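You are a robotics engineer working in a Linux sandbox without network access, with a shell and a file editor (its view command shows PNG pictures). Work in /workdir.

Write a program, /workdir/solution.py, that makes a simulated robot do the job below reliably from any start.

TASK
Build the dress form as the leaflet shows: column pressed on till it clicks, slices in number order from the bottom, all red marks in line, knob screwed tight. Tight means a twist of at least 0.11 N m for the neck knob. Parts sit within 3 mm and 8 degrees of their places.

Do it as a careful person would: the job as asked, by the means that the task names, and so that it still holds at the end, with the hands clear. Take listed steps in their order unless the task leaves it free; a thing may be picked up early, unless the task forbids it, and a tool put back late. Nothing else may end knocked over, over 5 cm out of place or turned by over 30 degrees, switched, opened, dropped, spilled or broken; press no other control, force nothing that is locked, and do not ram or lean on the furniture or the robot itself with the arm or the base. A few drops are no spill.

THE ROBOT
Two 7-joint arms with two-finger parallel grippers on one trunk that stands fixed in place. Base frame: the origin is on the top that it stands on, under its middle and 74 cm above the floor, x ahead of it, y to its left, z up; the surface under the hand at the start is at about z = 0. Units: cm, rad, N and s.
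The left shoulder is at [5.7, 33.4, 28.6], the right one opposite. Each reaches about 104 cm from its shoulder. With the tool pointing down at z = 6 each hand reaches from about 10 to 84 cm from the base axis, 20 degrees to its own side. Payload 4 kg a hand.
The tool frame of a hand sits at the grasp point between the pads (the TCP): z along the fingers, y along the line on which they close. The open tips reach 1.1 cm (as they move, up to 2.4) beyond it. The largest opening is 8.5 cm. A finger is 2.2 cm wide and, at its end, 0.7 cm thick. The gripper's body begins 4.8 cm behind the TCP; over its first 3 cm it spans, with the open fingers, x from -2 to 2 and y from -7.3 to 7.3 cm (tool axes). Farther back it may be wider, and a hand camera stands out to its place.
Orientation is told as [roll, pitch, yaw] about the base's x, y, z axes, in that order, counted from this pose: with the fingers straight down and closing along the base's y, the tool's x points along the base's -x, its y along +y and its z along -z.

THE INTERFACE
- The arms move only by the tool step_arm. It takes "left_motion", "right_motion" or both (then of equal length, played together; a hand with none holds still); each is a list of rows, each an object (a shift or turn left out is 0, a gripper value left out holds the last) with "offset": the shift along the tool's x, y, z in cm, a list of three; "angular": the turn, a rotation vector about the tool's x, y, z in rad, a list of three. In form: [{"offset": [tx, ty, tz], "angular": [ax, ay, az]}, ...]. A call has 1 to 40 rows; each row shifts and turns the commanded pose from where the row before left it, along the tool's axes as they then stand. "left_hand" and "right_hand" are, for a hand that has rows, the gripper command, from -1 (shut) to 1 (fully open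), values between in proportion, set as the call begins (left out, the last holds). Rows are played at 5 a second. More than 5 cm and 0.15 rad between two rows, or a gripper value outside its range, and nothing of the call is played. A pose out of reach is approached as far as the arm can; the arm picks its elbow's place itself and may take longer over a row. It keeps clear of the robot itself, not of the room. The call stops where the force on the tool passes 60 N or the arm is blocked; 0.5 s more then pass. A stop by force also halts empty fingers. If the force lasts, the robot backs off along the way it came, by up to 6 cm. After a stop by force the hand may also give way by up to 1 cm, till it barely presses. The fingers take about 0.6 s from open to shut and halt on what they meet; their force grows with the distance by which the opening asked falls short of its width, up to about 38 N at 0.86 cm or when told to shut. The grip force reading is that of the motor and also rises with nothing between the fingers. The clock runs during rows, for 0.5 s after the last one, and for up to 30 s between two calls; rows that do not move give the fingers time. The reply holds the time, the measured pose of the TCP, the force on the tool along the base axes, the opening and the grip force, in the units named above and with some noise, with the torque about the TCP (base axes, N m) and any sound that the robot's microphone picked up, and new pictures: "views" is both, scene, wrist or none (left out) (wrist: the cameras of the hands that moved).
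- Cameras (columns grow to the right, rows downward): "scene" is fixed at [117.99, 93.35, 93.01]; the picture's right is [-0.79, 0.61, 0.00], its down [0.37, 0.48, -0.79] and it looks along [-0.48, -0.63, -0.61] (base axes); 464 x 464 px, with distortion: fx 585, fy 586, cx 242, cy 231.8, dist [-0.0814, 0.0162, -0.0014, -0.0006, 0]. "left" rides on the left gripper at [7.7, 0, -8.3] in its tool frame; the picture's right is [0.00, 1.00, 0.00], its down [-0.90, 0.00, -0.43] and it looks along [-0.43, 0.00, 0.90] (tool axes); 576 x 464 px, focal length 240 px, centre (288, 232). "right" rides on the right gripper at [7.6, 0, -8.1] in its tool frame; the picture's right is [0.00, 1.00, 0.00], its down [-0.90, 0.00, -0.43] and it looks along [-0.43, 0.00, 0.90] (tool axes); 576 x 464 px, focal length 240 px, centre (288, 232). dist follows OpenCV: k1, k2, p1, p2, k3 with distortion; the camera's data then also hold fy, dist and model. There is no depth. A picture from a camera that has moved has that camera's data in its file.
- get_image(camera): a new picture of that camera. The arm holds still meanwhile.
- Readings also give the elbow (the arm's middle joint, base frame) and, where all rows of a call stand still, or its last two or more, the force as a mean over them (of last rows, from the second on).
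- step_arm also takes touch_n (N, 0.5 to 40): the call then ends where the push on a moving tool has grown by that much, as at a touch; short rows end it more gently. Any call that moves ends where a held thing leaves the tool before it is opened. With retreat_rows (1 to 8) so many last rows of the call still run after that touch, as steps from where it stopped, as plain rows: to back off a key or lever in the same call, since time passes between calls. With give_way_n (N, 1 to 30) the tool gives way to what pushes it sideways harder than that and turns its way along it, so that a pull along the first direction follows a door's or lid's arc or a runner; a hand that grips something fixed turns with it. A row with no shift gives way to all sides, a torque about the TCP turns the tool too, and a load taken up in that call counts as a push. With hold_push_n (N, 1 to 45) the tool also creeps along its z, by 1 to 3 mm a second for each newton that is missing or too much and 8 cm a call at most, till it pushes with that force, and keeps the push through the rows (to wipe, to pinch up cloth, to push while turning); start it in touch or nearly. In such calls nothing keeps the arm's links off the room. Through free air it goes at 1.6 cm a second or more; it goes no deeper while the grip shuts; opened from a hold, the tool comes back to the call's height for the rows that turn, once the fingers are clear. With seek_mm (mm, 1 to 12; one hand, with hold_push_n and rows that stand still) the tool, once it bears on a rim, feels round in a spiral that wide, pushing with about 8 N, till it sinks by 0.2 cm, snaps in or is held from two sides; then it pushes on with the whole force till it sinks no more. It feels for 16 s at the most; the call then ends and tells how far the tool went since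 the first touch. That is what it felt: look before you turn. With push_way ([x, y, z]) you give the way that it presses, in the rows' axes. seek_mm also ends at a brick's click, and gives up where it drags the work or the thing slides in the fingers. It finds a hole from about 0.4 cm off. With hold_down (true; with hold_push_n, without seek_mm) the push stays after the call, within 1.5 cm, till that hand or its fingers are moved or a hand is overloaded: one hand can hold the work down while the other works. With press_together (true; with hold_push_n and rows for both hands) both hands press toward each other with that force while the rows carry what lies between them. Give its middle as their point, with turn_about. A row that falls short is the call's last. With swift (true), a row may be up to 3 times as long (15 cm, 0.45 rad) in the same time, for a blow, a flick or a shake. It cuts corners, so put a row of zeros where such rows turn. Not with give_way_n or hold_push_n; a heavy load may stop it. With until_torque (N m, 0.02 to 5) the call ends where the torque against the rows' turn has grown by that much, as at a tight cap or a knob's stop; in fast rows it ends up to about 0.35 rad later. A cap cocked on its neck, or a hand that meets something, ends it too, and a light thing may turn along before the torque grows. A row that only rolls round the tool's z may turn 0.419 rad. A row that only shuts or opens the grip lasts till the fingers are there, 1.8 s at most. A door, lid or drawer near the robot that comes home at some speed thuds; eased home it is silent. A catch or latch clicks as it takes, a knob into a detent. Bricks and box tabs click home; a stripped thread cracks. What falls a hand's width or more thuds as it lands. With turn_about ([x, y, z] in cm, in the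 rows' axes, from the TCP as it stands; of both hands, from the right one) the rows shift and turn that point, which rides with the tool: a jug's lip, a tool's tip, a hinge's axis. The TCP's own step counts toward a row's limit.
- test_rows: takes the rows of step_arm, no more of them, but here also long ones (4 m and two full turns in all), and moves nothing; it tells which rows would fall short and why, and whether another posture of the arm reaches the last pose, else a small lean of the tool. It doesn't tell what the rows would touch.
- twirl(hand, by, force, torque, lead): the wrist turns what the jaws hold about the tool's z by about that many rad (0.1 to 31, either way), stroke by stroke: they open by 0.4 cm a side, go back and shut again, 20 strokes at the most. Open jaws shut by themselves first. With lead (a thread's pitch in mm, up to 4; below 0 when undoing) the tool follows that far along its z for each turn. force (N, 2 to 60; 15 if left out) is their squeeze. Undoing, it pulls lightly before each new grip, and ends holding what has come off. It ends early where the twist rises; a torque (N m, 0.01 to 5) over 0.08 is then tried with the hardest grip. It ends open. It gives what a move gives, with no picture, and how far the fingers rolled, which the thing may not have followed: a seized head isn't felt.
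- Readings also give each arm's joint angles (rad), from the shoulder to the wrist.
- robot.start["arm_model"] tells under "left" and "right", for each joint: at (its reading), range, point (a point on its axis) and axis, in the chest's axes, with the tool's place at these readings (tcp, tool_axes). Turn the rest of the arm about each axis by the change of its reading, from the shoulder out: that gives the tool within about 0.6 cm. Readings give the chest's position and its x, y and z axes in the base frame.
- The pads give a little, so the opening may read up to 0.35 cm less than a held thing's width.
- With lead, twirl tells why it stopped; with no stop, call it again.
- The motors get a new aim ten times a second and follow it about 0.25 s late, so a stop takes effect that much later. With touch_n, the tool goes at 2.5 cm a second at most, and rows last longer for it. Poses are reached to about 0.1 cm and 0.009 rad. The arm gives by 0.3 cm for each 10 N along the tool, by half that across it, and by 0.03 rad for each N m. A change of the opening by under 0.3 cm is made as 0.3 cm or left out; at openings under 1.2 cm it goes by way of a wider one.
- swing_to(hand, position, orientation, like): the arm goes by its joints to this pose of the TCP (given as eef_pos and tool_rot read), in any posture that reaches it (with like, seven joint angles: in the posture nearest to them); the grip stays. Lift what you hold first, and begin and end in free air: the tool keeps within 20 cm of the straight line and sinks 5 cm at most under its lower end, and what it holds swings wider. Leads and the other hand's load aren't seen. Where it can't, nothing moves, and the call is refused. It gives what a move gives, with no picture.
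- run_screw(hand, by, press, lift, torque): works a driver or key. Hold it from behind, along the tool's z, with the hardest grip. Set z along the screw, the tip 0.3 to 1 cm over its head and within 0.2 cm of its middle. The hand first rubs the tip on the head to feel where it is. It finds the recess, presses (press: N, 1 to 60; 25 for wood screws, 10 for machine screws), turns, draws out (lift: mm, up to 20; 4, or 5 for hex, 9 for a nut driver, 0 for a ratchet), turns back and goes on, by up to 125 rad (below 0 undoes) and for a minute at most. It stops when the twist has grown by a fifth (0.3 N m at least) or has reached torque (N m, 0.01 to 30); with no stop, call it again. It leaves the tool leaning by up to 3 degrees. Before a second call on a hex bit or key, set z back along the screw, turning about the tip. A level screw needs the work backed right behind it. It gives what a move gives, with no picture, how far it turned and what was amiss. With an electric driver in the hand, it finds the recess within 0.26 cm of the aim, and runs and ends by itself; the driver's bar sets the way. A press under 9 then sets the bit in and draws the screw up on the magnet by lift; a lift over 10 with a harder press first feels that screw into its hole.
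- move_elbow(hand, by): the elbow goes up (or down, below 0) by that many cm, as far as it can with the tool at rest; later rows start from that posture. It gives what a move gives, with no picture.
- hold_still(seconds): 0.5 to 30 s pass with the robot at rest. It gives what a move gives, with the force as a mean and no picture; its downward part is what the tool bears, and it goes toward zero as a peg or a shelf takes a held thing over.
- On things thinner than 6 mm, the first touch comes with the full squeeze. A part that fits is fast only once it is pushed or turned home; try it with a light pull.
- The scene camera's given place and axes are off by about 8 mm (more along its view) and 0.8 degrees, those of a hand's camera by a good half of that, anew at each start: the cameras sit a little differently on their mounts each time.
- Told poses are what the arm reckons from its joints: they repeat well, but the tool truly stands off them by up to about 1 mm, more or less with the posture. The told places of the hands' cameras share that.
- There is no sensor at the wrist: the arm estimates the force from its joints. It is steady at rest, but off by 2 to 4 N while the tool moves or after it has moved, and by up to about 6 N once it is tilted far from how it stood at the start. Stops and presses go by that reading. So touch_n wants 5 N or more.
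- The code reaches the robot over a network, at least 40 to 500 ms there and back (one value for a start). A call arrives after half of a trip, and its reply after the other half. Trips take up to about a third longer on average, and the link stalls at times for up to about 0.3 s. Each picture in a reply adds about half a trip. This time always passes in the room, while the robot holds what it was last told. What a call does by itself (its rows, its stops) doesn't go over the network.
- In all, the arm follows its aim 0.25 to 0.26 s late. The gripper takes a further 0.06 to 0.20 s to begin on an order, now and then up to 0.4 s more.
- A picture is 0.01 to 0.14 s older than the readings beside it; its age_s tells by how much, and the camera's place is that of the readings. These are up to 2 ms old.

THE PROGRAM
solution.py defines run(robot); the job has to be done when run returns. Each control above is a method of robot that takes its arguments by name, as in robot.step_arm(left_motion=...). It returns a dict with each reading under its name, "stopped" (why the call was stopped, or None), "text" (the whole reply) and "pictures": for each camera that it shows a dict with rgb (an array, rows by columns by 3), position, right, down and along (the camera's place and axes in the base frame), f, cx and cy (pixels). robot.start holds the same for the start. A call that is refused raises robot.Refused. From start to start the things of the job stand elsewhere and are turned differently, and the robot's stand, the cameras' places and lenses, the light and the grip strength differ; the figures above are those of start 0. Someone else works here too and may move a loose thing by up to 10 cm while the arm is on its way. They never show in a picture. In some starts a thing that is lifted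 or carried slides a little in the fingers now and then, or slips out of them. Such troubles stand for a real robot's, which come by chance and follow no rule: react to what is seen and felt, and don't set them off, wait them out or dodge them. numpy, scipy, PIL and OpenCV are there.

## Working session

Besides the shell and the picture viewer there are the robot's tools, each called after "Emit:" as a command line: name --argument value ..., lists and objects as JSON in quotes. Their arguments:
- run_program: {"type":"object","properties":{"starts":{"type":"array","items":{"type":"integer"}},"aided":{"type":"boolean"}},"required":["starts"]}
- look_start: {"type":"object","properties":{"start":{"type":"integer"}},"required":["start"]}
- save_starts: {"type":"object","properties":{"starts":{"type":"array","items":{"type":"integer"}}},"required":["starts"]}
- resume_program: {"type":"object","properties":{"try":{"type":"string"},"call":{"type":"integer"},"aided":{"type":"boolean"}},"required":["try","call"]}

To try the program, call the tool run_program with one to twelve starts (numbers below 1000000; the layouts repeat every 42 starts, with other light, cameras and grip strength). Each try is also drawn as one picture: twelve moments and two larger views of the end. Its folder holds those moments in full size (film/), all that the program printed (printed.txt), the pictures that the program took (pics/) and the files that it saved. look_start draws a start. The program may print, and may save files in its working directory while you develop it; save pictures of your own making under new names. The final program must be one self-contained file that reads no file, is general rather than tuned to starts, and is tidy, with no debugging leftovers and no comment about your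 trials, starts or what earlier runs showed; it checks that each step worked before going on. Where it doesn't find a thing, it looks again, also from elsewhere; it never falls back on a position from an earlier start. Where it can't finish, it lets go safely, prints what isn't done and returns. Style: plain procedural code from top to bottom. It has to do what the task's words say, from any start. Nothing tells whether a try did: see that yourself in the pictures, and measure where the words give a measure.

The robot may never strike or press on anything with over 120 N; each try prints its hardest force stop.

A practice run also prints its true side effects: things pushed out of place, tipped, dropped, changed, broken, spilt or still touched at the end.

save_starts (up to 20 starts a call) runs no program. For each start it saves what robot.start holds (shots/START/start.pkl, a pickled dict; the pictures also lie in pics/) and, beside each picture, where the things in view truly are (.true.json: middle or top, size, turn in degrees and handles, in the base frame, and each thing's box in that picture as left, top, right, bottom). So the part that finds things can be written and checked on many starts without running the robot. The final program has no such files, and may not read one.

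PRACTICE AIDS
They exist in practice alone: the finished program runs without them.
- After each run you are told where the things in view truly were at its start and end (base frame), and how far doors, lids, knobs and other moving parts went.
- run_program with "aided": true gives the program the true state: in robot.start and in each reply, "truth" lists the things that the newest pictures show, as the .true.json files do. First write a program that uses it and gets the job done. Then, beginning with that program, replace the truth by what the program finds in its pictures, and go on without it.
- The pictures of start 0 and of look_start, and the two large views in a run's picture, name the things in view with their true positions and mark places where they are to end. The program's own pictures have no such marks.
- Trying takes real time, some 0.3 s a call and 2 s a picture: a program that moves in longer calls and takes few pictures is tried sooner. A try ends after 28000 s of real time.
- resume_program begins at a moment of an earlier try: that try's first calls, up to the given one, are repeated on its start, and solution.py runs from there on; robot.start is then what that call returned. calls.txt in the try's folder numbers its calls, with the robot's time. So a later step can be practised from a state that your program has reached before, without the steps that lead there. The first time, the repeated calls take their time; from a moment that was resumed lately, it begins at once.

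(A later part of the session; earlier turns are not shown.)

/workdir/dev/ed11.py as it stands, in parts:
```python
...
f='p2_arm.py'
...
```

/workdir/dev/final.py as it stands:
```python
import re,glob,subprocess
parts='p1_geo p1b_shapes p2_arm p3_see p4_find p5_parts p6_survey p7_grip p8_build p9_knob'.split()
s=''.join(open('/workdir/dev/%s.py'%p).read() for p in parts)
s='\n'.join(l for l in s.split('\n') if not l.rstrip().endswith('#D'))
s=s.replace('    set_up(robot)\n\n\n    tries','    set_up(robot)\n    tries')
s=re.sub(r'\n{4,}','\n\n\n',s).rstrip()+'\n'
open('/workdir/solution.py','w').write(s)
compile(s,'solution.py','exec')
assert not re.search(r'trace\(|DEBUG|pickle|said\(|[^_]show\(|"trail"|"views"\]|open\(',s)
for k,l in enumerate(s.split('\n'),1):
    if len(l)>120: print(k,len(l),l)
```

```bash
cd /workdir/dev; cp final_v1.py ../solution.py; cut -c1-200 ../runs/022_start104/printed.txt | head -120
```

```text
 317.6    sweep left [ 1.11  1.05  0.44  0.86 -0.29  1.39 -2.37] [ 0.27  0.77 -0.22  2.08 -1.81  0.54  2.78] 2.23
 329.3 pick slice 2 left [44.25 -10.25 1.22 yaw 96.9 tilt 0.5] 0.07 0.92 slant 0.8 open 1.2
 334.9    shut 5.57 5.53 34.8 [-0.08  0.18 -0.25] [0.9, 2.3, 0.4]
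 336.5    places 4 fall 0.0
 343.3    in hand [-1.52  0.01  1.87] [-2.07  3.08 -5.31] 0.89
 347.1 put down [48.06 -6.61 5.74 yaw 90.2 tilt 106.0] False [-0.06 -0.04  0.05] [0.2, 3.4, 3.0]
 350.3 STAGED True
 350.3 TRY slice 2 0
 357.7 confirm slice 2 slice 6 0.02 [47.90 -5.92 1.22 yaw 90.6 tilt 0.1]
 365.9 looked again 3 [('slice 2', 0.59), ('slice 14', 0.46), ('neck', 0.48)]
 372.8 confirm slice 2 slice 2 0.63 [49.12 -1.64 3.10 yaw 77.0 tilt 165.7]
 380.0    elbow left 0.61 0.29 (np.float64(0.06164414002969133), np.float64(0.0021595657365293995))
 385.8    elbow right -0.68 -0.15 (np.float64(0.046183312596231464), np.float64(0.002626388125252889))
 385.8 pick slice 2 right [49.12 -1.59 3.10 yaw 76.8 tilt 165.7] 0.05 0.66 slant 2.2 open 1.2
 391.8    shut 5.57 5.53 34.3 [-0.04 -0.37  0.03] [0.0, 0.8, -2.4]
 393.3    places 6 fall 0.07
 399.2    in hand [-1.8  -0.64  0.41] [ 8.18 -0.41  8.99] 0.71
 403.0 put down [50.06 -8.58 5.27 yaw 89.8 tilt 65.9] False [ 0.06  0.12 -0.44] [-0.5, -0.3, 1.4]
 406.2 TRY slice 2 1
 412.4    elbow right 0.64 0.37 (np.float64(0.08726493990586069), np.float64(0.009894840433477863))
 415.4 confirm slice 2 slice 2 0.16 [50.47 -7.80 3.57 yaw -90.2 tilt 88.0]
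 424.3 looked again 3 [('slice 14', 0.47), ('neck', 0.48)]
 429.7 pick slice 2 right [49.73 -11.55 1.22 yaw 85.5 tilt 0.2] 0.02 0.89 slant 0.0 open 1.2
 434.9    shut 5.57 5.53 35.0 [0.27 0.3  0.52] [-0.1, -0.4, -0.4]
 442.6    in hand [ 0.35  0.76 -0.5 ] [10.7   5.28  0.82] 0.9
 442.6    stack slice 1 [61.47 5.70 7.29 yaw -84.9 tilt 0.1] [-0.35  0.62 -0.07] 0.95 off axis [-0.09  0.07]
 444.9    steer [-0.08  0.29 -0.  ] [ 0.08 -0.29  0.24]
 446.8    down [ 0.48  0.11 -0.36] False [0.4, 0.4, 0.3]
 451.8    placed [61.51 5.68 8.47 yaw -85.0 tilt 0.1] [ 0.39 -0.2  -0.27] 0.95
 457.0    elbow right -0.63 -0.33 (np.float64(0.06024317933470702), np.float64(0.003171094801093574))
 459.8 pick slice 3 right [67.75 -12.64 1.21 yaw -72.1 tilt 0.2] 0.02 0.93 slant 0.8 open 1.2
 465.0    shut 5.37 5.31 34.7 [-0.22  0.23 -0.22] [-0.2, 0.8, -1.2]
 466.7    places 9 fall 0.0
 474.3    in hand [-0.63 -0.86  1.28] [-2.92 -3.89 -2.72] 0.93
 478.1 put down [50.06 -7.46 5.55 yaw -89.9 tilt 106.0] False [-0.16  0.37  0.04] [-0.4, -1.1, 2.0]
 481.3 STAGED True
 481.3 TRY slice 3 0
 488.6 confirm slice 3 slice 7 0.16 [50.20 -8.91 1.16 yaw -78.7 tilt 0.2]
 497.8 looked again 3 [('slice 3', 0.59), ('slice 14', 0.48), ('neck', 0.48)]
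 505.9 confirm slice 3 slice 3 0.65 [49.85 -11.87 3.10 yaw -94.2 tilt 179.5]
 509.8 pick slice 3 right [49.83 -11.79 3.10 yaw -94.7 tilt 179.5] 0.08 0.68 slant 2.3 open 1.2
 515.2    shut 5.37 5.31 34.3 [ 0.11 -0.61  0.12] [-0.5, -0.4, -2.0]
 516.8    places 5 fall 0.0
 526.3    elbow right -0.98 -0.16 (np.float64(0.0749672824419642), np.float64(0.004965454368061723))
 526.3    in hand [-0.12  0.5   0.47] [17.23 -1.88  3.27] 0.65
 530.2 put down [46.34 -6.50 5.02 yaw -60.3 tilt 65.9] False [ 0.05  0.17 -1.15] [-0.2, -0.3, -1.5]
 533.5 TRY slice 3 1
 539.0 confirm slice 3 slice 3 0.11 [47.08 -6.48 3.20 yaw 94.6 tilt 170.4]
 546.8 looked again 3 [('slice 8', 0.5), ('slice 14', 0.0), ('neck', 0.48)]
 552.1 pick slice 3 right [47.68 -8.92 1.21 yaw -61.7 tilt 0.2] 0.01 0.9 slant 0.0 open 1.2
 557.5    shut 5.37 5.31 34.3 [-0.1   0.25  0.96] [0.5, 0.0, -1.6]
 562.0    in hand [0.01 0.5  0.54] [ 1.67  2.22 -2.8 ] 0.87
 562.0    stack slice 2 [61.53 5.67 8.48 yaw -85.1 tilt 0.0] [ 0.16 -0.09 -0.16] 0.96 off axis [ 0.49 -0.24]
 565.6    steer [ 0.18 -0.63 -0.  ] [ 0.52 -0.37  0.51]
 567.6    down [-0.58 -0.57 -0.59] False [0.0, 0.5, -0.2]
 572.7    placed [61.49 5.64 9.71 yaw -85.4 tilt 0.2] [-0.39 -0.3   0.05] 0.92
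 578.8    elbow right 0.64 0.39 (np.float64(0.06480740698407557), np.float64(0.002828426889043812))
missing ['slice 4', 'slice 5', 'slice 6', 'slice 7', 'slice 8', 'slice 9', 'slice 10', 'slice 11', 'slice 12', 'slice 13', 'slice 14', 'neck', 'collar', 'knob']
```

```bash
cd /workdir/dev; python3 final.py; cmp ../solution.py final_v1.py && echo same; grep -n "#" ../solution.py | grep -v '^[0-9]*:[.+# ]*$' | cut -c1-150; grep -c "print(" ../solution.py
```

```text
same
16:# Lengths are in cm and angles in rad. A pose is a 4 x 4 matrix, in the base frame unless told.
25:# ---------------------------------------------------------------- poses
95:# ---------------------------------------------------------------- the parts' shapes
96:# A part's frame has its origin under its middle, z up its axis and its red mark toward -y.
100:SLICE_SIZES = {  # half width, depth in front of the pegs, depth behind them
198:LOOKS = {  # tone (see tones), then the least and greatest length and width of a patch that shows the part
223:    dots = [[".+#".index(dot) for digit in str(number) for dot in row[int(digit)]] for row in rows]
238:# ---------------------------------------------------------------- the arms and the room around them
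426:# ---------------------------------------------------------------- moving
723:# ---------------------------------------------------------------- pictures and fitting shapes to them
937:# ---------------------------------------------------------------- taking pictures
984:# ---------------------------------------------------------------- finding the mat and the leaflet
1056:# ---------------------------------------------------------------- finding the parts
1335:# ---------------------------------------------------------------- the survey and close looks
1500:# ---------------------------------------------------------------- choosing a grip
1502:ROUND_GRIPS = {  # height of the gripped place, width there, how far the fingertips may pass it
1681:# ---------------------------------------------------------------- taking and putting down
1843:# ---------------------------------------------------------------- mounting
1960:# ---------------------------------------------------------------- screwing the knob on
2102:# ---------------------------------------------------------------- the job
1
```

Emit:
run_program --starts '[30,31,32,33,34,35,36,37,38,39,40,41]'

```text
start 30: the program ran to its end; ended at 1042 s after 397 calls; force stops 0; side effects: none; picture: runs/023_start30/film.png
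truly, at the start (base frame, cm): form foot middle [56.5, 2.0, 2.7], turned 90.0 degrees; form slice middle [53.2, 15.1, 2.2], turned 96.0 degrees; form slice middle [44.0, -10.2, 2.2], turned 97.0 degrees; form slice middle [63.7, -21.6, 2.2], turned 87.0 degrees; form slice middle [44.2, 25.6, 2.2], turned 90.0 degrees; form slice middle [63.9, -10.2, 2.2], turned 94.0 degrees; form slice middle [61.6, 45.7, 1.0], turned 167.0 degrees; form slice middle [54.3, 28.1, 2.2], turned -97.0 degrees; form slice middle [68.9, -39.9, 1.9], turned 49.0 degrees; form slice middle [67.7, 12.9, 2.2], turned 55.0 degrees; form slice middle [44.7, -27.6, 2.2], turned -121.0 degrees; form slice middle [54.1, -10.2, 2.2], turned 84.0 degrees; form slice middle [66.5, 31.1, 2.2], turned -160.0 degrees; form slice middle [44.1, 14.2, 2.2], turned 87.0 degrees; form slice middle [55.7, -22.9, 3.4], turned 144.0 degrees; form neck middle [61.1, -30.0, 2.2], turned 66.0 degrees
truly, at the end (base frame, cm): form foot middle [56.5, 2.0, 2.7], turned 90.0 degrees; form slice middle [56.4, 2.0, 8.2], turned 90.0 degrees; form slice middle [56.3, 2.0, 9.4], turned 90.0 degrees; form slice middle [56.5, 2.0, 10.6], turned 90.0 degrees; form slice middle [56.5, 2.0, 11.8], turned 90.0 degrees; form slice middle [56.6, 2.0, 13.0], turned 90.0 degrees; form slice middle [56.6, 2.0, 14.2], turned 90.0 degrees; form slice middle [56.7, 2.0, 15.4], turned 90.0 degrees; form slice middle [56.8, 2.0, 16.6], turned 90.0 degrees; form slice middle [56.9, 2.0, 17.8], turned 90.0 degrees; form slice middle [57.0, 2.0, 19.0], turned 89.0 degrees; form slice middle [56.7, 2.1, 20.2], turned 90.0 degrees; form slice middle [56.5, 2.1, 21.4], turned 90.0 degrees; form slice middle [56.4, 2.1, 22.6], turned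 90.0 degrees; form slice middle [56.4, 2.1, 25.0], turned 90.0 degrees; form neck middle [56.6, 2.2, 25.1], turned 133.0 degrees
The dress form is built and its knob is tight.

start 31: the program ran to its end; ended at 514 s after 261 calls; force stops 0; side effects: none; picture: runs/023_start31/film.png
truly, at the start (base frame, cm): form foot middle [50.3, -7.3, 2.7], turned -136.0 degrees; form slice middle [55.2, 7.4, 2.2], turned 39.0 degrees; form slice middle [30.9, -3.0, 2.2], turned 52.0 degrees; form slice middle [36.9, -20.7, 2.2], turned -96.0 degrees; form slice middle [54.5, 21.3, 2.2], turned -120.0 degrees; form slice middle [47.8, -19.1, 2.2], turned 135.0 degrees; form slice middle [74.3, 25.0, 2.2], turned -118.0 degrees; form slice middle [87.0, 17.5, 1.8], turned 143.0 degrees; form slice middle [23.6, -37.8, 1.9], turned -95.0 degrees; form slice middle [64.1, 2.0, 2.2], turned -118.0 degrees; form slice middle [23.4, -11.4, 2.2], turned 49.0 degrees; form slice middle [21.6, -25.6, 2.2], turned -52.0 degrees; form slice middle [75.1, 13.6, 2.2], turned -130.0 degrees; form slice middle [45.5, 11.4, 2.2], turned 47.0 degrees; form slice middle [30.7, -31.6, 3.4], turned -141.0 degrees; form neck middle [36.8, -8.6, 2.2], turned -134.0 degrees
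truly, at the end (base frame, cm): form foot middle [50.4, -7.3, 2.7], turned -136.0 degrees; form slice middle [50.5, -7.4, 8.3], turned -135.0 degrees; form slice middle [50.6, -7.5, 9.4], turned -135.0 degrees; form slice middle [50.4, -7.4, 10.6], turned -136.0 degrees; form slice middle [50.3, -7.3, 11.8], turned -136.0 degrees; form slice middle [50.3, -7.3, 13.0], turned -135.0 degrees; form slice middle [50.2, -7.3, 14.2], turned -135.0 degrees; form slice middle [87.0, 17.5, 1.8], turned 143.0 degrees; form slice middle [23.6, -37.8, 1.9], turned -95.0 degrees; form slice middle [64.1, 2.0, 2.2], turned -118.0 degrees; form slice middle [23.4, -11.4, 2.2], turned 49.0 degrees; form slice middle [21.6, -25.6, 2.2], turned -52.0 degrees; form slice middle [56.6, 11.3, 2.2], turned -120.0 degrees; form slice middle [45.5, 11.4, 2.2], turned 47.0 degrees; form slice middle [30.8, -31.6, 3.4], turned -141.0 degrees; form neck middle [36.8, -8.6, 2.2], turned -134.0 degrees
Not in place: slice 7, slice 8, slice 9, slice 10, slice 11, slice 12, slice 13, slice 14, neck, collar, knob

start 32: the program ran to its end; ended at 927 s after 420 calls; force stops 0; side effects: none; picture: runs/023_start32/film.png
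truly, at the start (base frame, cm): form foot middle [47.7, 7.5, 2.7], turned 51.0 degrees; form slice middle [33.4, 16.7, 2.2], turned 94.0 degrees; form slice middle [45.4, -11.5, 2.2], turned 142.0 degrees; form slice middle [72.4, -4.5, 2.2], turned 10.0 degrees; form slice middle [20.2, 14.0, 2.2], turned 135.0 degrees; form slice middle [61.6, 7.5, 2.2], turned 130.0 degrees; form slice middle [12.1, 20.3, 2.2], turned 68.0 degrees; form slice middle [24.5, 20.9, 2.2], turned -139.0 degrees; form slice middle [68.6, -23.9, 2.2], turned -21.0 degrees; form slice middle [43.0, 24.1, 2.2], turned -120.0 degrees; form slice middle [56.3, -19.2, 2.2], turned -113.0 degrees; form slice middle [52.6, -4.3, 2.2], turned 129.0 degrees; form slice middle [34.7, 32.3, 2.2], turned 7.0 degrees; form slice middle [28.2, 5.9, 2.2], turned 132.0 degrees; form slice middle [63.5, -11.4, 3.4], turned 81.0 degrees; form neck middle [77.8, -16.5, 2.2], turned 96.0 degrees
truly, at the end (base frame, cm): form foot middle [47.7, 7.5, 2.7], turned 51.0 degrees; form slice middle [47.6, 7.5, 8.2], turned 51.0 degrees; form slice middle [47.5, 7.6, 9.4], turned 51.0 degrees; form slice middle [47.7, 7.5, 10.6], turned 50.0 degrees; form slice middle [47.8, 7.4, 11.8], turned 51.0 degrees; form slice middle [47.8, 7.4, 13.0], turned 51.0 degrees; form slice middle [47.8, 7.4, 14.2], turned 51.0 degrees; form slice middle [47.8, 7.4, 15.4], turned 51.0 degrees; form slice middle [47.9, 7.4, 16.6], turned 51.0 degrees; form slice middle [48.0, 7.3, 17.8], turned 51.0 degrees; form slice middle [48.0, 7.2, 19.0], turned 50.0 degrees; form slice middle [47.8, 7.4, 20.2], turned 50.0 degrees; form slice middle [47.7, 7.5, 21.4], turned 50.0 degrees; form slice middle [47.7, 7.6, 22.6], turned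 50.0 degrees; form slice middle [47.7, 7.6, 25.0], turned 51.0 degrees; form neck middle [47.7, 7.6, 25.1], turned 88.0 degrees
The dress form is built and its knob is tight.

start 33: the program ran to its end; ended at 949 s after 448 calls; force stops 0; side effects: none; picture: runs/023_start33/film.png
truly, at the start (base frame, cm): form foot middle [47.0, -0.3, 2.7], turned 143.0 degrees; form slice middle [55.2, 7.4, 2.2], turned 39.0 degrees; form slice middle [30.9, -3.0, 2.2], turned 52.0 degrees; form slice middle [37.6, -30.9, 2.2], turned 23.0 degrees; form slice middle [60.7, 26.9, 2.2], turned -26.0 degrees; form slice middle [45.5, -20.6, 2.2], turned -14.0 degrees; form slice middle [85.3, 23.3, 1.0], turned 124.0 degrees; form slice middle [63.4, 15.2, 2.2], turned 52.0 degrees; form slice middle [19.8, -22.9, 2.2], turned 152.0 degrees; form slice middle [62.5, 0.0, 2.2], turned 45.0 degrees; form slice middle [23.4, -11.4, 2.2], turned 49.0 degrees; form slice middle [37.6, -11.5, 2.2], turned 150.0 degrees; form slice middle [72.2, 7.8, 2.2], turned -42.0 degrees; form slice middle [50.5, 18.7, 2.2], turned 34.0 degrees; form slice middle [32.4, -17.4, 3.4], turned 144.0 degrees; form neck middle [24.3, -32.9, 2.2], turned 59.0 degrees
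truly, at the end (base frame, cm): form foot middle [47.0, -0.3, 2.7], turned 143.0 degrees; form slice middle [46.9, -0.5, 8.2], turned 143.0 degrees; form slice middle [46.9, -0.6, 9.4], turned 143.0 degrees; form slice middle [47.0, -0.5, 10.6], turned 143.0 degrees; form slice middle [47.0, -0.4, 11.8], turned 143.0 degrees; form slice middle [47.1, -0.3, 13.0], turned 144.0 degrees; form slice middle [47.1, -0.3, 14.2], turned 144.0 degrees; form slice middle [47.1, -0.3, 15.4], turned 144.0 degrees; form slice middle [47.2, -0.2, 16.6], turned 144.0 degrees; form slice middle [47.3, -0.1, 17.8], turned 143.0 degrees; form slice middle [47.3, -0.1, 19.0], turned 142.0 degrees; form slice middle [47.1, -0.3, 20.2], turned 142.0 degrees; form slice middle [47.0, -0.4, 21.4], turned 142.0 degrees; form slice middle [46.9, -0.5, 22.6], turned 142.0 degrees; form slice middle [46.9, -0.4, 25.0], turned 142.0 degrees; form neck middle [46.9, -0.4, 25.1], turned 48.0 degrees
The dress form is built and its knob is tight.

start 34: the program ran to its end; ended at 930 s after 410 calls; force stops 0; side effects: none; picture: runs/023_start34/film.png
truly, at the start (base frame, cm): form foot middle [57.6, 11.3, 2.7], turned 105.0 degrees; form slice middle [67.1, -15.2, 2.2], turned 88.0 degrees; form slice middle [44.0, -10.2, 2.2], turned 97.0 degrees; form slice middle [66.9, -36.0, 2.2], turned -98.0 degrees; form slice middle [44.2, 29.7, 2.2], turned 4.0 degrees; form slice middle [69.7, -27.5, 2.0], turned 176.0 degrees; form slice middle [59.8, 44.4, 1.7], turned -148.0 degrees; form slice middle [54.1, 23.7, 2.2], turned 128.0 degrees; form slice middle [53.1, -38.6, 2.2], turned 170.0 degrees; form slice middle [68.6, 12.6, 2.2], turned 92.0 degrees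; form slice middle [44.6, -21.6, 2.2], turned 94.0 degrees; form slice middle [55.8, -9.5, 2.2], turned 134.0 degrees; form slice middle [65.4, 27.1, 2.2], turned 133.0 degrees; form slice middle [44.0, 12.3, 2.2], turned 41.0 degrees; form slice middle [56.3, -25.1, 3.4], turned -52.0 degrees; form neck middle [49.9, -32.8, 2.2], turned -26.0 degrees
truly, at the end (base frame, cm): form foot middle [57.6, 11.3, 2.7], turned 106.0 degrees; form slice middle [57.5, 11.2, 8.2], turned 106.0 degrees; form slice middle [57.4, 11.2, 9.4], turned 106.0 degrees; form slice middle [57.6, 11.3, 10.6], turned 106.0 degrees; form slice middle [57.7, 11.3, 11.8], turned 106.0 degrees; form slice middle [57.8, 11.3, 13.0], turned 106.0 degrees; form slice middle [57.8, 11.4, 14.2], turned 105.0 degrees; form slice middle [57.8, 11.4, 15.4], turned 105.0 degrees; form slice middle [57.9, 11.4, 16.6], turned 105.0 degrees; form slice middle [58.1, 11.5, 17.8], turned 105.0 degrees; form slice middle [58.1, 11.5, 19.0], turned 106.0 degrees; form slice middle [57.9, 11.4, 20.2], turned 105.0 degrees; form slice middle [57.7, 11.3, 21.4], turned 105.0 degrees; form slice middle [57.7, 11.3, 22.6], turned 105.0 degrees; form slice middle [57.7, 11.3, 25.0], turned 105.0 degrees; form neck middle [57.7, 11.3, 25.1], turned -72.0 degrees
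The dress form is built and its knob is tight.

start 35: the program ran to its end; ended at 1138 s after 450 calls; force stops 0; side effects: none; picture: runs/023_start35/film.png
truly, at the start (base frame, cm): form foot middle [45.6, 6.0, 2.7], turned 135.0 degrees; form slice middle [35.1, 12.8, 2.2], turned 129.0 degrees; form slice middle [45.4, -11.5, 2.2], turned 142.0 degrees; form slice middle [80.1, -18.8, 1.9], turned -145.0 degrees; form slice middle [10.7, 11.2, 1.0], turned -29.0 degrees; form slice middle [65.2, 4.9, 2.0], turned -147.0 degrees; form slice middle [21.4, 40.8, 1.9], turned -156.0 degrees; form slice middle [21.2, 15.5, 2.2], turned 112.0 degrees; form slice middle [71.9, -7.0, 2.2], turned 147.0 degrees; form slice middle [40.0, 21.2, 2.2], turned -130.0 degrees; form slice middle [59.8, -23.6, 2.2], turned 35.0 degrees; form slice middle [53.9, -5.3, 2.2], turned -68.0 degrees; form slice middle [29.7, 31.4, 2.2], turned 95.0 degrees; form slice middle [28.2, 5.9, 2.2], turned 132.0 degrees; form slice middle [71.8, -23.9, 3.4], turned 83.0 degrees; form neck middle [54.1, -18.5, 2.2], turned -163.0 degrees
truly, at the end (base frame, cm): form foot middle [45.6, 6.0, 2.7], turned 135.0 degrees; form slice middle [45.5, 5.9, 8.2], turned 137.0 degrees; form slice middle [45.5, 5.8, 9.4], turned 136.0 degrees; form slice middle [45.7, 5.9, 10.6], turned 136.0 degrees; form slice middle [45.8, 6.0, 11.8], turned 135.0 degrees; form slice middle [45.8, 6.1, 13.0], turned 135.0 degrees; form slice middle [45.8, 6.1, 14.2], turned 135.0 degrees; form slice middle [45.7, 6.1, 15.4], turned 135.0 degrees; form slice middle [45.8, 6.2, 16.6], turned 135.0 degrees; form slice middle [45.9, 6.3, 17.8], turned 135.0 degrees; form slice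 middle [46.0, 6.3, 19.0], turned 135.0 degrees; form slice middle [45.8, 6.1, 20.2], turned 136.0 degrees; form slice middle [45.7, 6.0, 21.4], turned 137.0 degrees; form slice middle [45.6, 5.9, 22.6], turned 138.0 degrees; form slice middle [45.6, 6.0, 25.0], turned 138.0 degrees; form neck middle [45.7, 6.1, 25.1], turned -145.0 degrees
The dress form is built and its knob is tight.

start 36: the program ran to its end; ended at 935 s after 409 calls; force stops 0; side effects: none; picture: runs/023_start36/film.png
truly, at the start (base frame, cm): form foot middle [56.5, 2.0, 2.7], turned 90.0 degrees; form slice middle [53.9, 14.2, 2.2], turned 84.0 degrees; form slice middle [44.2, -6.7, 2.2], turned 61.0 degrees; form slice middle [68.4, -21.2, 2.2], turned 107.0 degrees; form slice middle [43.2, 27.4, 2.2], turned -116.0 degrees; form slice middle [67.1, -8.4, 2.2], turned 69.0 degrees; form slice middle [43.7, 39.0, 2.2], turned 66.0 degrees; form slice middle [54.1, 25.6, 2.2], turned 97.0 degrees; form slice middle [68.3, -35.8, 2.2], turned 54.0 degrees; form slice middle [64.2, 14.2, 2.2], turned 90.0 degrees; form slice middle [44.6, -21.6, 2.2], turned 94.0 degrees; form slice middle [56.8, -10.4, 2.2], turned -33.0 degrees; form slice middle [61.4, 25.1, 2.2], turned 75.0 degrees; form slice middle [44.1, 14.2, 2.2], turned 87.0 degrees; form slice middle [44.6, -32.4, 3.4], turned 42.0 degrees; form neck middle [55.7, -23.6, 2.2], turned 62.0 degrees
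truly, at the end (base frame, cm): form foot middle [56.5, 2.0, 2.7], turned 90.0 degrees; form slice middle [56.4, 2.0, 8.2], turned 90.0 degrees; form slice middle [56.3, 2.0, 9.4], turned 90.0 degrees; form slice middle [56.4, 2.1, 10.6], turned 90.0 degrees; form slice middle [56.5, 2.0, 11.8], turned 90.0 degrees; form slice middle [56.6, 2.0, 13.0], turned 89.0 degrees; form slice middle [56.6, 2.0, 14.2], turned 89.0 degrees; form slice middle [56.6, 2.0, 15.4], turned 89.0 degrees; form slice middle [56.7, 2.0, 16.6], turned 89.0 degrees; form slice middle [56.9, 2.0, 17.8], turned 89.0 degrees; form slice middle [56.9, 2.0, 19.0], turned 89.0 degrees; form slice middle [56.6, 2.0, 20.2], turned 89.0 degrees; form slice middle [56.4, 2.1, 21.4], turned 89.0 degrees; form slice middle [56.3, 2.0, 22.6], turned 90.0 degrees; form slice middle [56.3, 2.0, 25.0], turned 91.0 degrees; form neck middle [56.4, 2.1, 25.1], turned 53.0 degrees
The dress form is built and its knob is tight.

start 37: the program ran to its end; ended at 801 s after 401 calls; force stops 0; side effects: none; picture: runs/023_start37/film.png
truly, at the start (base frame, cm): form foot middle [49.1, 2.5, 2.7], turned 135.0 degrees; form slice middle [38.6, 9.2, 2.2], turned 129.0 degrees; form slice middle [53.7, -19.3, 2.2], turned -104.0 degrees; form slice middle [74.8, -12.4, 2.2], turned 34.0 degrees; form slice middle [23.5, 9.4, 2.2], turned -82.0 degrees; form slice middle [71.0, -2.6, 2.2], turned -98.0 degrees; form slice middle [24.6, 33.4, 2.2], turned 18.0 degrees; form slice middle [30.8, 17.5, 2.2], turned 142.0 degrees; form slice middle [80.4, -25.9, 1.8], turned 81.0 degrees; form slice middle [51.6, 18.3, 2.1], turned 17.0 degrees; form slice middle [63.4, -26.5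, 2.2], turned 119.0 degrees; form slice middle [56.1, -7.8, 2.2], turned 129.0 degrees; form slice middle [38.0, 29.2, 2.2], turned 101.0 degrees; form slice middle [31.7, 2.3, 2.2], turned 132.0 degrees; form slice middle [64.0, -16.0, 3.4], turned 135.0 degrees; form neck middle [88.8, -19.1, 1.1], turned -151.0 degrees
truly, at the end (base frame, cm): form foot middle [49.1, 2.4, 2.7], turned 135.0 degrees; form slice middle [49.1, 2.4, 8.2], turned 136.0 degrees; form slice middle [49.0, 2.4, 9.4], turned 136.0 degrees; form slice middle [49.1, 2.5, 10.6], turned 136.0 degrees; form slice middle [49.2, 2.6, 11.8], turned 135.0 degrees; form slice middle [49.3, 2.6, 13.0], turned 136.0 degrees; form slice middle [49.2, 2.6, 14.2], turned 136.0 degrees; form slice middle [49.3, 2.6, 15.4], turned 136.0 degrees; form slice middle [49.4, 2.6, 16.6], turned 136.0 degrees; form slice middle [49.5, 2.8, 17.8], turned 136.0 degrees; form slice middle [49.5, 2.9, 19.0], turned 136.0 degrees; form slice middle [49.3, 2.6, 20.2], turned 136.0 degrees; form slice middle [16.7, 6.7, 1.2], turned 137.0 degrees; form slice middle [50.2, -16.3, 2.2], turned 120.0 degrees; form slice middle [64.0, -16.0, 3.4], turned 135.0 degrees; form neck middle [88.8, -19.1, 1.1], turned -151.0 degrees
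Not in place: slice 12, slice 13, slice 14, neck, collar, knob

start 38: the program ran to its end; ended at 1101 s after 402 calls; force stops 0; side effects: none; picture: runs/023_start38/film.png
truly, at the start (base frame, cm): form foot middle [56.5, 2.0, 2.7], turned 90.0 degrees; form slice middle [53.9, 14.2, 2.2], turned 84.0 degrees; form slice middle [43.8, -7.4, 2.2], turned 9.0 degrees; form slice middle [64.2, -18.7, 2.2], turned -13.0 degrees; form slice middle [41.6, 32.3, 2.2], turned -75.0 degrees; form slice middle [67.2, -6.6, 2.2], turned 64.0 degrees; form slice middle [50.1, 35.7, 2.2], turned -131.0 degrees; form slice middle [65.0, 25.5, 2.2], turned 22.0 degrees; form slice middle [49.0, -34.3, 2.2], turned 11.0 degrees; form slice middle [64.2, 17.0, 2.2], turned -93.0 degrees; form slice middle [47.3, -22.4, 2.2], turned -77.0 degrees; form slice middle [54.1, -10.2, 2.2], turned 84.0 degrees; form slice middle [67.9, 39.2, 2.2], turned -165.0 degrees; form slice middle [44.1, 14.2, 2.2], turned 87.0 degrees; form slice middle [69.9, -31.0, 3.1], turned -3.0 degrees; form neck middle [53.6, -20.5, 2.2], turned 76.0 degrees
truly, at the end (base frame, cm): form foot middle [56.5, 2.0, 2.7], turned 90.0 degrees; form slice middle [56.4, 2.0, 8.2], turned 91.0 degrees; form slice middle [56.3, 2.0, 9.4], turned 91.0 degrees; form slice middle [56.5, 1.9, 10.6], turned 91.0 degrees; form slice middle [56.6, 1.9, 11.8], turned 91.0 degrees; form slice middle [56.7, 1.9, 13.0], turned 91.0 degrees; form slice middle [56.8, 1.9, 14.2], turned 91.0 degrees; form slice middle [56.8, 1.9, 15.4], turned 91.0 degrees; form slice middle [56.8, 1.9, 16.6], turned 91.0 degrees; form slice middle [57.0, 1.9, 17.8], turned 91.0 degrees; form slice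 middle [57.0, 1.9, 19.0], turned 91.0 degrees; form slice middle [56.7, 1.9, 20.2], turned 91.0 degrees; form slice middle [56.5, 1.9, 21.4], turned 91.0 degrees; form slice middle [56.4, 1.9, 22.6], turned 91.0 degrees; form slice middle [56.4, 1.9, 25.0], turned 91.0 degrees; form neck middle [56.4, 1.9, 25.1], turned 84.0 degrees
The dress form is built and its knob is tight.

start 39: the program ran to its end; ended at 1014 s after 440 calls; force stops 0; side effects: none; picture: runs/023_start39/film.png
truly, at the start (base frame, cm): form foot middle [45.6, 6.0, 2.7], turned 135.0 degrees; form slice middle [35.1, 12.8, 2.2], turned 129.0 degrees; form slice middle [59.6, -28.8, 2.2], turned -165.0 degrees; form slice middle [71.8, -3.4, 2.2], turned 103.0 degrees; form slice middle [20.2, 14.0, 2.2], turned 135.0 degrees; form slice middle [58.4, -1.4, 2.2], turned 150.0 degrees; form slice middle [12.4, 20.5, 2.2], turned 137.0 degrees; form slice middle [28.8, 21.2, 2.2], turned -88.0 degrees; form slice middle [77.1, -21.6, 1.9], turned 157.0 degrees; form slice middle [42.4, 20.1, 2.2], turned 135.0 degrees; form slice middle [53.9, -19.1, 2.2], turned 139.0 degrees; form slice middle [53.1, -8.4, 2.2], turned -137.0 degrees; form slice middle [34.6, 33.0, 2.2], turned 78.0 degrees; form slice middle [28.2, 5.9, 2.2], turned 132.0 degrees; form slice middle [60.5, -12.5, 3.4], turned 135.0 degrees; form neck middle [47.0, -5.8, 2.2], turned 22.0 degrees
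truly, at the end (base frame, cm): form foot middle [45.6, 6.0, 2.7], turned 135.0 degrees; form slice middle [45.5, 5.9, 8.2], turned 137.0 degrees; form slice middle [45.5, 5.8, 9.4], turned 137.0 degrees; form slice middle [45.6, 6.0, 10.6], turned 137.0 degrees; form slice middle [45.6, 6.1, 11.8], turned 137.0 degrees; form slice middle [45.7, 6.1, 13.0], turned 137.0 degrees; form slice middle [45.7, 6.1, 14.2], turned 137.0 degrees; form slice middle [45.7, 6.1, 15.4], turned 137.0 degrees; form slice middle [45.8, 6.1, 16.6], turned 137.0 degrees; form slice middle [45.9, 6.2, 17.8], turned 137.0 degrees; form slice middle [46.0, 6.3, 19.0], turned 137.0 degrees; form slice middle [45.8, 6.1, 20.2], turned 137.0 degrees; form slice middle [45.7, 6.0, 21.4], turned 138.0 degrees; form slice middle [45.6, 5.9, 22.6], turned 138.0 degrees; form slice middle [45.6, 6.0, 25.0], turned 138.0 degrees; form neck middle [45.7, 6.1, 25.1], turned 25.0 degrees
The dress form is built and its knob is tight.

start 40: the program ran to its end; ended at 1166 s after 463 calls; force stops 0; side effects: none; picture: runs/023_start40/film.png
truly, at the start (base frame, cm): form foot middle [48.4, -3.2, 2.7], turned 45.0 degrees; form slice middle [55.2, 9.5, 2.2], turned -78.0 degrees; form slice middle [31.8, -2.1, 2.2], turned -177.0 degrees; form slice middle [26.5, -38.0, 2.2], turned 4.0 degrees; form slice middle [57.7, 26.8, 2.2], turned 171.0 degrees; form slice middle [52.3, -18.1, 1.9], turned -164.0 degrees; form slice middle [85.3, 22.1, 1.5], turned 20.0 degrees; form slice middle [66.5, 16.2, 2.2], turned -128.0 degrees; form slice middle [37.7, -26.2, 2.2], turned -68.0 degrees; form slice middle [62.5, 0.0, 2.2], turned 45.0 degrees; form slice middle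 [21.0, -22.1, 2.2], turned 66.0 degrees; form slice middle [38.1, -10.1, 2.2], turned 39.0 degrees; form slice middle [69.3, 7.4, 2.2], turned -125.0 degrees; form slice middle [48.3, 14.2, 2.2], turned 42.0 degrees; form slice middle [29.9, -18.0, 3.4], turned 45.0 degrees; form neck middle [17.1, -33.7, 1.1], turned -37.0 degrees
truly, at the end (base frame, cm): form foot middle [48.4, -3.2, 2.7], turned 45.0 degrees; form slice middle [48.4, -3.1, 8.2], turned 45.0 degrees; form slice middle [48.4, -3.1, 9.4], turned 45.0 degrees; form slice middle [48.4, -3.1, 10.6], turned 44.0 degrees; form slice middle [48.5, -3.2, 11.8], turned 44.0 degrees; form slice middle [48.6, -3.2, 13.0], turned 45.0 degrees; form slice middle [48.6, -3.2, 14.2], turned 45.0 degrees; form slice middle [48.6, -3.3, 15.4], turned 45.0 degrees; form slice middle [48.7, -3.3, 16.6], turned 45.0 degrees; form slice middle [48.9, -3.4, 17.8], turned 45.0 degrees; form slice middle [48.9, -3.5, 19.0], turned 45.0 degrees; form slice middle [48.6, -3.3, 20.2], turned 45.0 degrees; form slice middle [48.5, -3.1, 21.4], turned 45.0 degrees; form slice middle [48.5, -3.1, 22.6], turned 45.0 degrees; form slice middle [48.5, -3.2, 25.0], turned 45.0 degrees; form neck middle [48.5, -3.2, 25.1], turned -97.0 degrees
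The dress form is built and its knob is tight.

start 41: the program ran to its end; ended at 985 s after 438 calls; force stops 0; side effects: none; picture: runs/023_start41/film.png
truly, at the start (base frame, cm): form foot middle [56.5, 2.0, 2.7], turned 90.0 degrees; form slice middle [67.3, 16.8, 2.2], turned 180.0 degrees; form slice middle [44.0, -10.2, 2.2], turned 97.0 degrees; form slice middle [69.6, -18.7, 2.0], turned 87.0 degrees; form slice middle [44.2, 25.6, 2.2], turned 90.0 degrees; form slice middle [67.8, -35.2, 2.2], turned 51.0 degrees; form slice middle [54.6, 46.7, 1.0], turned 172.0 degrees; form slice middle [52.9, 17.6, 2.2], turned -76.0 degrees; form slice middle [47.3, -34.3, 2.2], turned -151.0 degrees; form slice middle [66.8, -8.6, 2.2], turned -15.0 degrees; form slice middle [44.6, -21.6, 2.2], turned 94.0 degrees; form slice middle [54.3, -14.7, 2.2], turned -103.0 degrees; form slice middle [65.8, 37.5, 2.2], turned 76.0 degrees; form slice middle [44.1, 7.8, 2.2], turned 162.0 degrees; form slice middle [65.1, -27.3, 3.4], turned 167.0 degrees; form neck middle [60.5, -37.8, 2.2], turned 61.0 degrees
truly, at the end (base frame, cm): form foot middle [56.5, 2.0, 2.7], turned 90.0 degrees; form slice middle [56.4, 2.0, 8.2], turned 90.0 degrees; form slice middle [56.3, 2.1, 9.4], turned 90.0 degrees; form slice middle [56.5, 2.1, 10.6], turned 90.0 degrees; form slice middle [56.6, 2.1, 11.8], turned 90.0 degrees; form slice middle [56.7, 2.2, 13.0], turned 90.0 degrees; form slice middle [56.7, 2.1, 14.2], turned 90.0 degrees; form slice middle [56.7, 2.2, 15.4], turned 90.0 degrees; form slice middle [56.8, 2.2, 16.6], turned 90.0 degrees; form slice middle [56.9, 2.1, 17.8], turned 90.0 degrees; form slice middle [56.9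, 2.1, 19.0], turned 90.0 degrees; form slice middle [56.6, 2.2, 20.2], turned 90.0 degrees; form slice middle [56.4, 2.2, 21.4], turned 90.0 degrees; form slice middle [56.3, 2.2, 22.6], turned 90.0 degrees; form slice middle [56.3, 2.2, 25.0], turned 90.0 degrees; form neck middle [56.3, 2.2, 25.1], turned 53.0 degrees
The dress form is built and its knob is tight.
```

```bash
cd /workdir/runs; ls 023_start31/pics | tail -30 | grep png | tr '\n' ' '; echo; tail -75 023_start31/calls.txt | tr '\n' ';'; echo; echo; ls 023_start37/pics | grep png | tail -42 | tr '\n' ' '; echo; tail -130 023_start37/calls.txt | tr '\n' ';'
```

```text
267_left.png 269_left.png 271_left.png 273_left.png 275_left.png 278_left.png 280_left.png 282_left.png 284_left.png 286_left.png 288_left.png 290_left.png 292_left.png 294_left.png 296_left.png 
187 408.2 s step_arm;188 409.7 s step_arm;189 411.4 s step_arm;190 411.6 s get_image;191 416.1 s step_arm;192 416.4 s get_image;193 418.7 s step_arm;194 419.0 s get_image;195 424.9 s step_arm;196 425.2 s get_image;197 427.2 s step_arm;198 427.4 s get_image;199 428.7 s step_arm;200 430.6 s step_arm;201 432.4 s step_arm;202 433.9 s step_arm;203 440.2 s step_arm;204 440.4 s get_image;205 441.6 s step_arm;206 443.9 s step_arm;207 445.5 s step_arm;208 447.0 s step_arm;209 450.7 s step_arm;210 450.9 s get_image;211 453.1 s step_arm;212 453.4 s get_image;213 455.5 s step_arm;214 455.8 s get_image;215 457.8 s step_arm;216 458.0 s get_image;217 460.3 s step_arm;218 460.5 s get_image;219 463.3 s step_arm;220 463.5 s get_image;221 465.6 s step_arm;222 465.9 s get_image;223 467.9 s step_arm;224 468.2 s get_image;225 470.3 s step_arm;226 470.5 s get_image;227 472.5 s step_arm;228 472.8 s get_image;229 474.9 s step_arm;230 475.2 s get_image;231 477.2 s step_arm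;232 477.4 s get_image;233 479.6 s step_arm;234 479.8 s get_image;235 481.8 s step_arm;236 482.0 s get_image;237 484.1 s step_arm;238 484.4 s get_image;239 486.4 s step_arm;240 486.7 s get_image;241 488.8 s step_arm;242 489.1 s get_image;243 491.1 s step_arm;244 491.3 s get_image;245 493.4 s step_arm;246 493.6 s get_image;247 495.6 s step_arm;248 495.9 s get_image;249 498.1 s step_arm;250 498.3 s get_image;251 500.3 s step_arm;252 500.5 s get_image;253 502.7 s step_arm;254 502.9 s get_image;255 504.9 s step_arm;256 505.2 s get_image;257 507.3 s step_arm;258 507.6 s get_image;259 509.6 s step_arm;260 509.9 s get_image;261 514.1 s step_arm;

331_right.png 335_right.png 341_right.png 348_right.png 350_right.png 353_right.png 361_right.png 363_right.png 365_right.png 367_right.png 370_right.png 372_right.png 375_right.png 377_right.png 379_right.png 381_right.png 388_right.png 394_right.png 396_right.png 398_right.png 400_right.png 402_right.png 404_right.png 406_right.png 409_right.png 411_right.png 413_right.png 415_right.png 417_right.png 419_right.png 421_right.png 423_right.png 425_right.png 427_right.png 430_right.png 432_right.png 434_right.png 436_right.png 438_right.png 440_right.png 442_right.png 444_right.png 
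272 547.8 s step_arm;273 549.6 s step_arm;274 549.9 s get_image;275 553.1 s step_arm;276 553.4 s get_image;277 555.5 s step_arm;278 555.7 s get_image;279 557.1 s step_arm;280 559.0 s step_arm;281 560.6 s step_arm;282 562.2 s step_arm;283 564.7 s step_arm;284 565.0 s get_image;285 567.0 s step_arm;286 568.9 s step_arm;287 570.5 s step_arm;288 572.0 s step_arm;289 573.8 s step_arm;290 574.1 s get_image;291 576.8 s step_arm;292 577.1 s get_image;293 583.0 s step_arm;294 585.2 s move_elbow;295 585.5 s get_image;296 586.8 s step_arm;297 588.8 s step_arm;298 590.5 s step_arm;299 592.1 s step_arm;300 595.5 s step_arm;301 595.8 s get_image;302 597.7 s step_arm;303 598.9 s step_arm;304 600.9 s step_arm;305 602.7 s step_arm;306 604.4 s step_arm;307 606.2 s step_arm;308 606.5 s get_image;309 612.1 s step_arm;310 612.4 s get_image;311 615.3 s step_arm;312 615.6 s get_image;313 616.9 s step_arm;314 619.1 s step_arm;315 620.7 s step_arm;316 622.3 s step_arm;317 625.6 s step_arm;318 627.4 s hold_still;319 633.3 s step_arm;320 633.6 s get_image;321 636.4 s step_arm;322 636.7 s get_image;323 641.5 s step_arm;324 641.9 s get_image;325 646.5 s step_arm;326 646.8 s get_image;327 649.7 s step_arm;328 650.0 s get_image;329 655.0 s step_arm;330 655.2 s get_image;331 659.9 s step_arm;332 662.1 s move_elbow;333 662.4 s get_image;334 665.1 s step_arm;335 665.4 s get_image;336 668.9 s step_arm;337 669.1 s get_image;338 671.2 s step_arm;339 671.5 s get_image;340 672.9 s step_arm;341 674.8 s step_arm;342 676.6 s step_arm;343 678.3 s step_arm;344 686.1 s step_arm;345 686.5 s get_image;346 687.7 s step_arm;347 690.1 s step_arm;348 691.8 s step_arm;349 693.4 s step_arm;350 696.1 s step_arm;351 696.4 s get_image;352 699.2 s step_arm;353 699.5 s get_image;354 702.5 s step_arm;355 702.7 s get_image;356 704.7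 s step_arm;357 705.0 s get_image;358 707.0 s step_arm;359 707.3 s get_image;360 716.7 s step_arm;361 717.0 s get_image;362 720.6 s step_arm;363 720.9 s get_image;364 725.2 s step_arm;365 725.5 s get_image;366 729.1 s step_arm;367 729.3 s get_image;368 733.5 s step_arm;369 733.8 s get_image;370 737.4 s step_arm;371 737.6 s get_image;372 741.9 s step_arm;373 742.2 s get_image;374 745.3 s step_arm;375 745.6 s get_image;376 749.9 s step_arm;377 750.2 s get_image;378 753.3 s step_arm;379 753.6 s get_image;380 757.7 s step_arm;381 758.0 s get_image;382 761.1 s step_arm;383 761.5 s get_image;384 765.5 s step_arm;385 765.8 s get_image;386 768.9 s step_arm;387 769.1 s get_image;388 773.3 s step_arm;389 773.6 s get_image;390 776.8 s step_arm;391 777.0 s get_image;392 781.2 s step_arm;393 781.5 s get_image;394 784.6 s step_arm;395 784.9 s get_image;396 789.0 s step_arm;397 789.4 s get_image;398 792.6 s step_arm;399 792.9 s get_image;400 799.0 s step_arm;401 800.7 s move_elbow;
```

View /workdir/runs/023_start31/film.png

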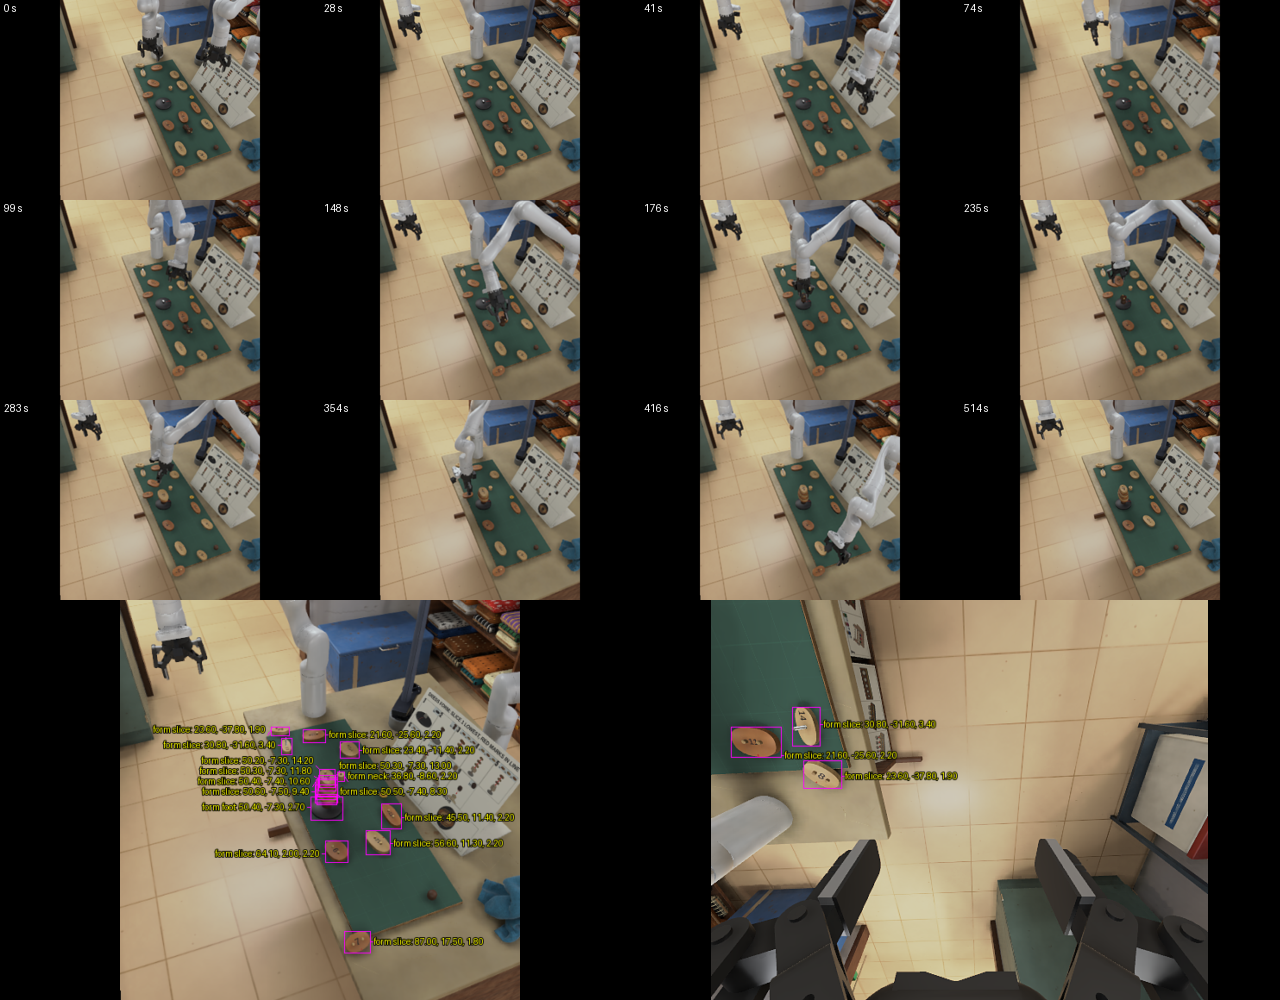

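View /workdir/runs/023_start37/film.png

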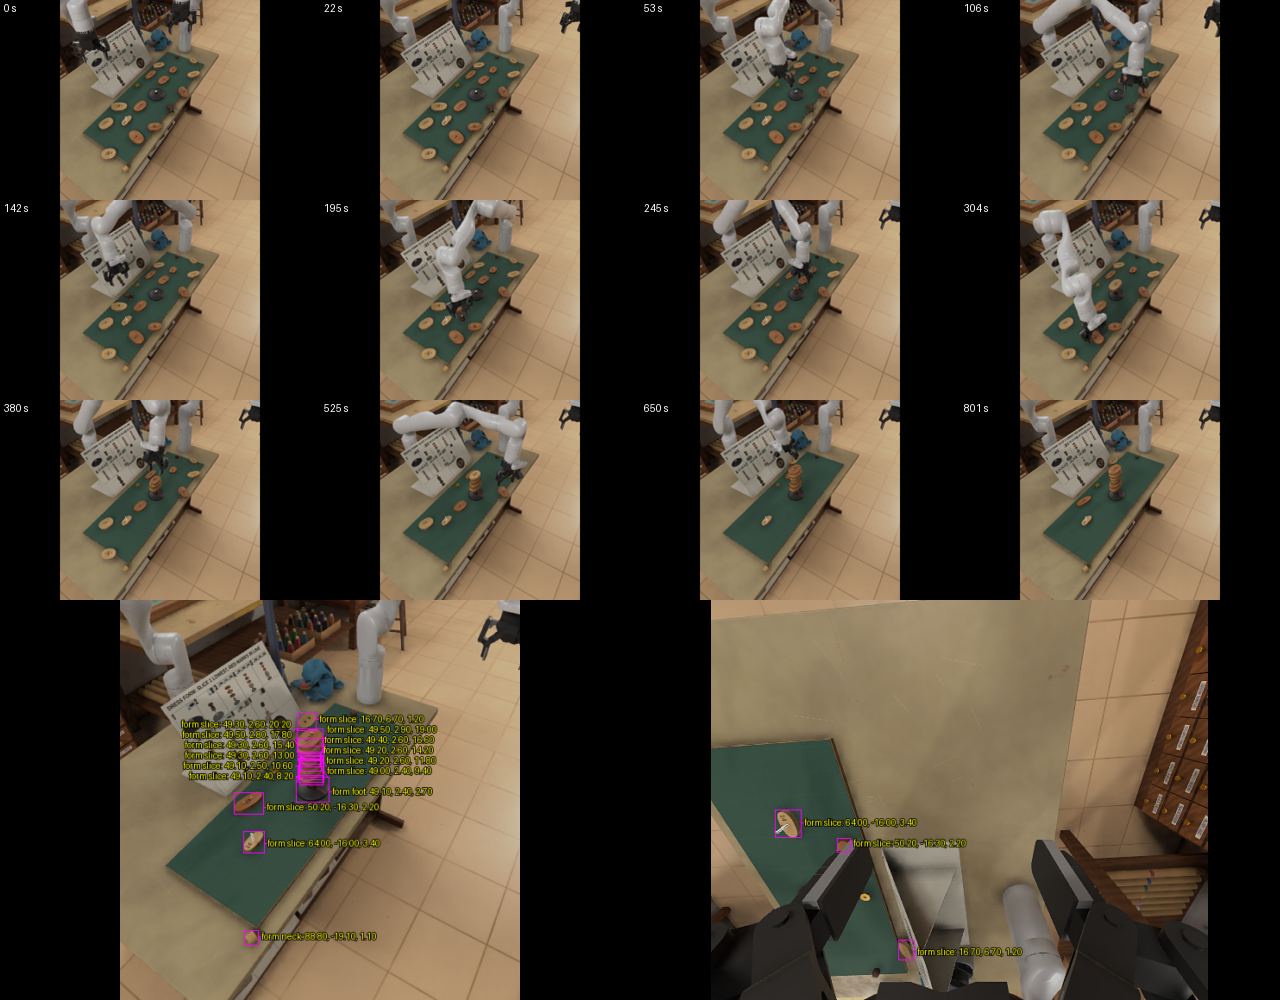

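```bash
cd /workdir/runs; cat 023_start37/pics/363_right.json | head -c 700; echo; python3 - <<'E'
import cv2,numpy as np,glob
fs=sorted(glob.glob('023_start37/pics/*_*.png'))
fs=[f for f in fs if int(f.split('/')[-1][:3])>=361][:16]
print([f.split('/')[-1] for f in fs])
ims=[cv2.resize(cv2.imread(f),(384,309)) for f in fs]
cv2.imwrite('/tmp/m.png',np.vstack([np.hstack(ims[k:k+4]) for k in range(0,12,4)]))
fs=sorted(glob.glob('023_start31/pics/*_*.png'))
fs=[f for f in fs if int(f.split('/')[-1][:3])>=225][:4]
print([f.split('/')[-1] for f in fs])
cv2.imwrite('/tmp/m2.png',np.hstack([cv2.resize(cv2.imread(f),(384,309)) for f in fs]))
E
```

```text
{"position": [30.75, -3.38, 15.46], "right": [-0.8383, -0.5279, 0.1363], "down": [-0.2692, 0.6182, 0.7385], "along": [-0.4741, 0.5824, -0.6603], "f": 240.1, "cx": 288.0, "cy": 232.0, "age_s": 0.024}
['361_right.png', '363_right.png', '365_right.png', '367_right.png', '370_right.png', '372_right.png', '375_right.png', '377_right.png', '379_right.png', '381_right.png', '388_right.png', '394_right.png', '396_right.png', '398_right.png', '400_right.png', '402_right.png']
['225_left.png', '227_left.png', '229_left.png', '231_left.png']
```

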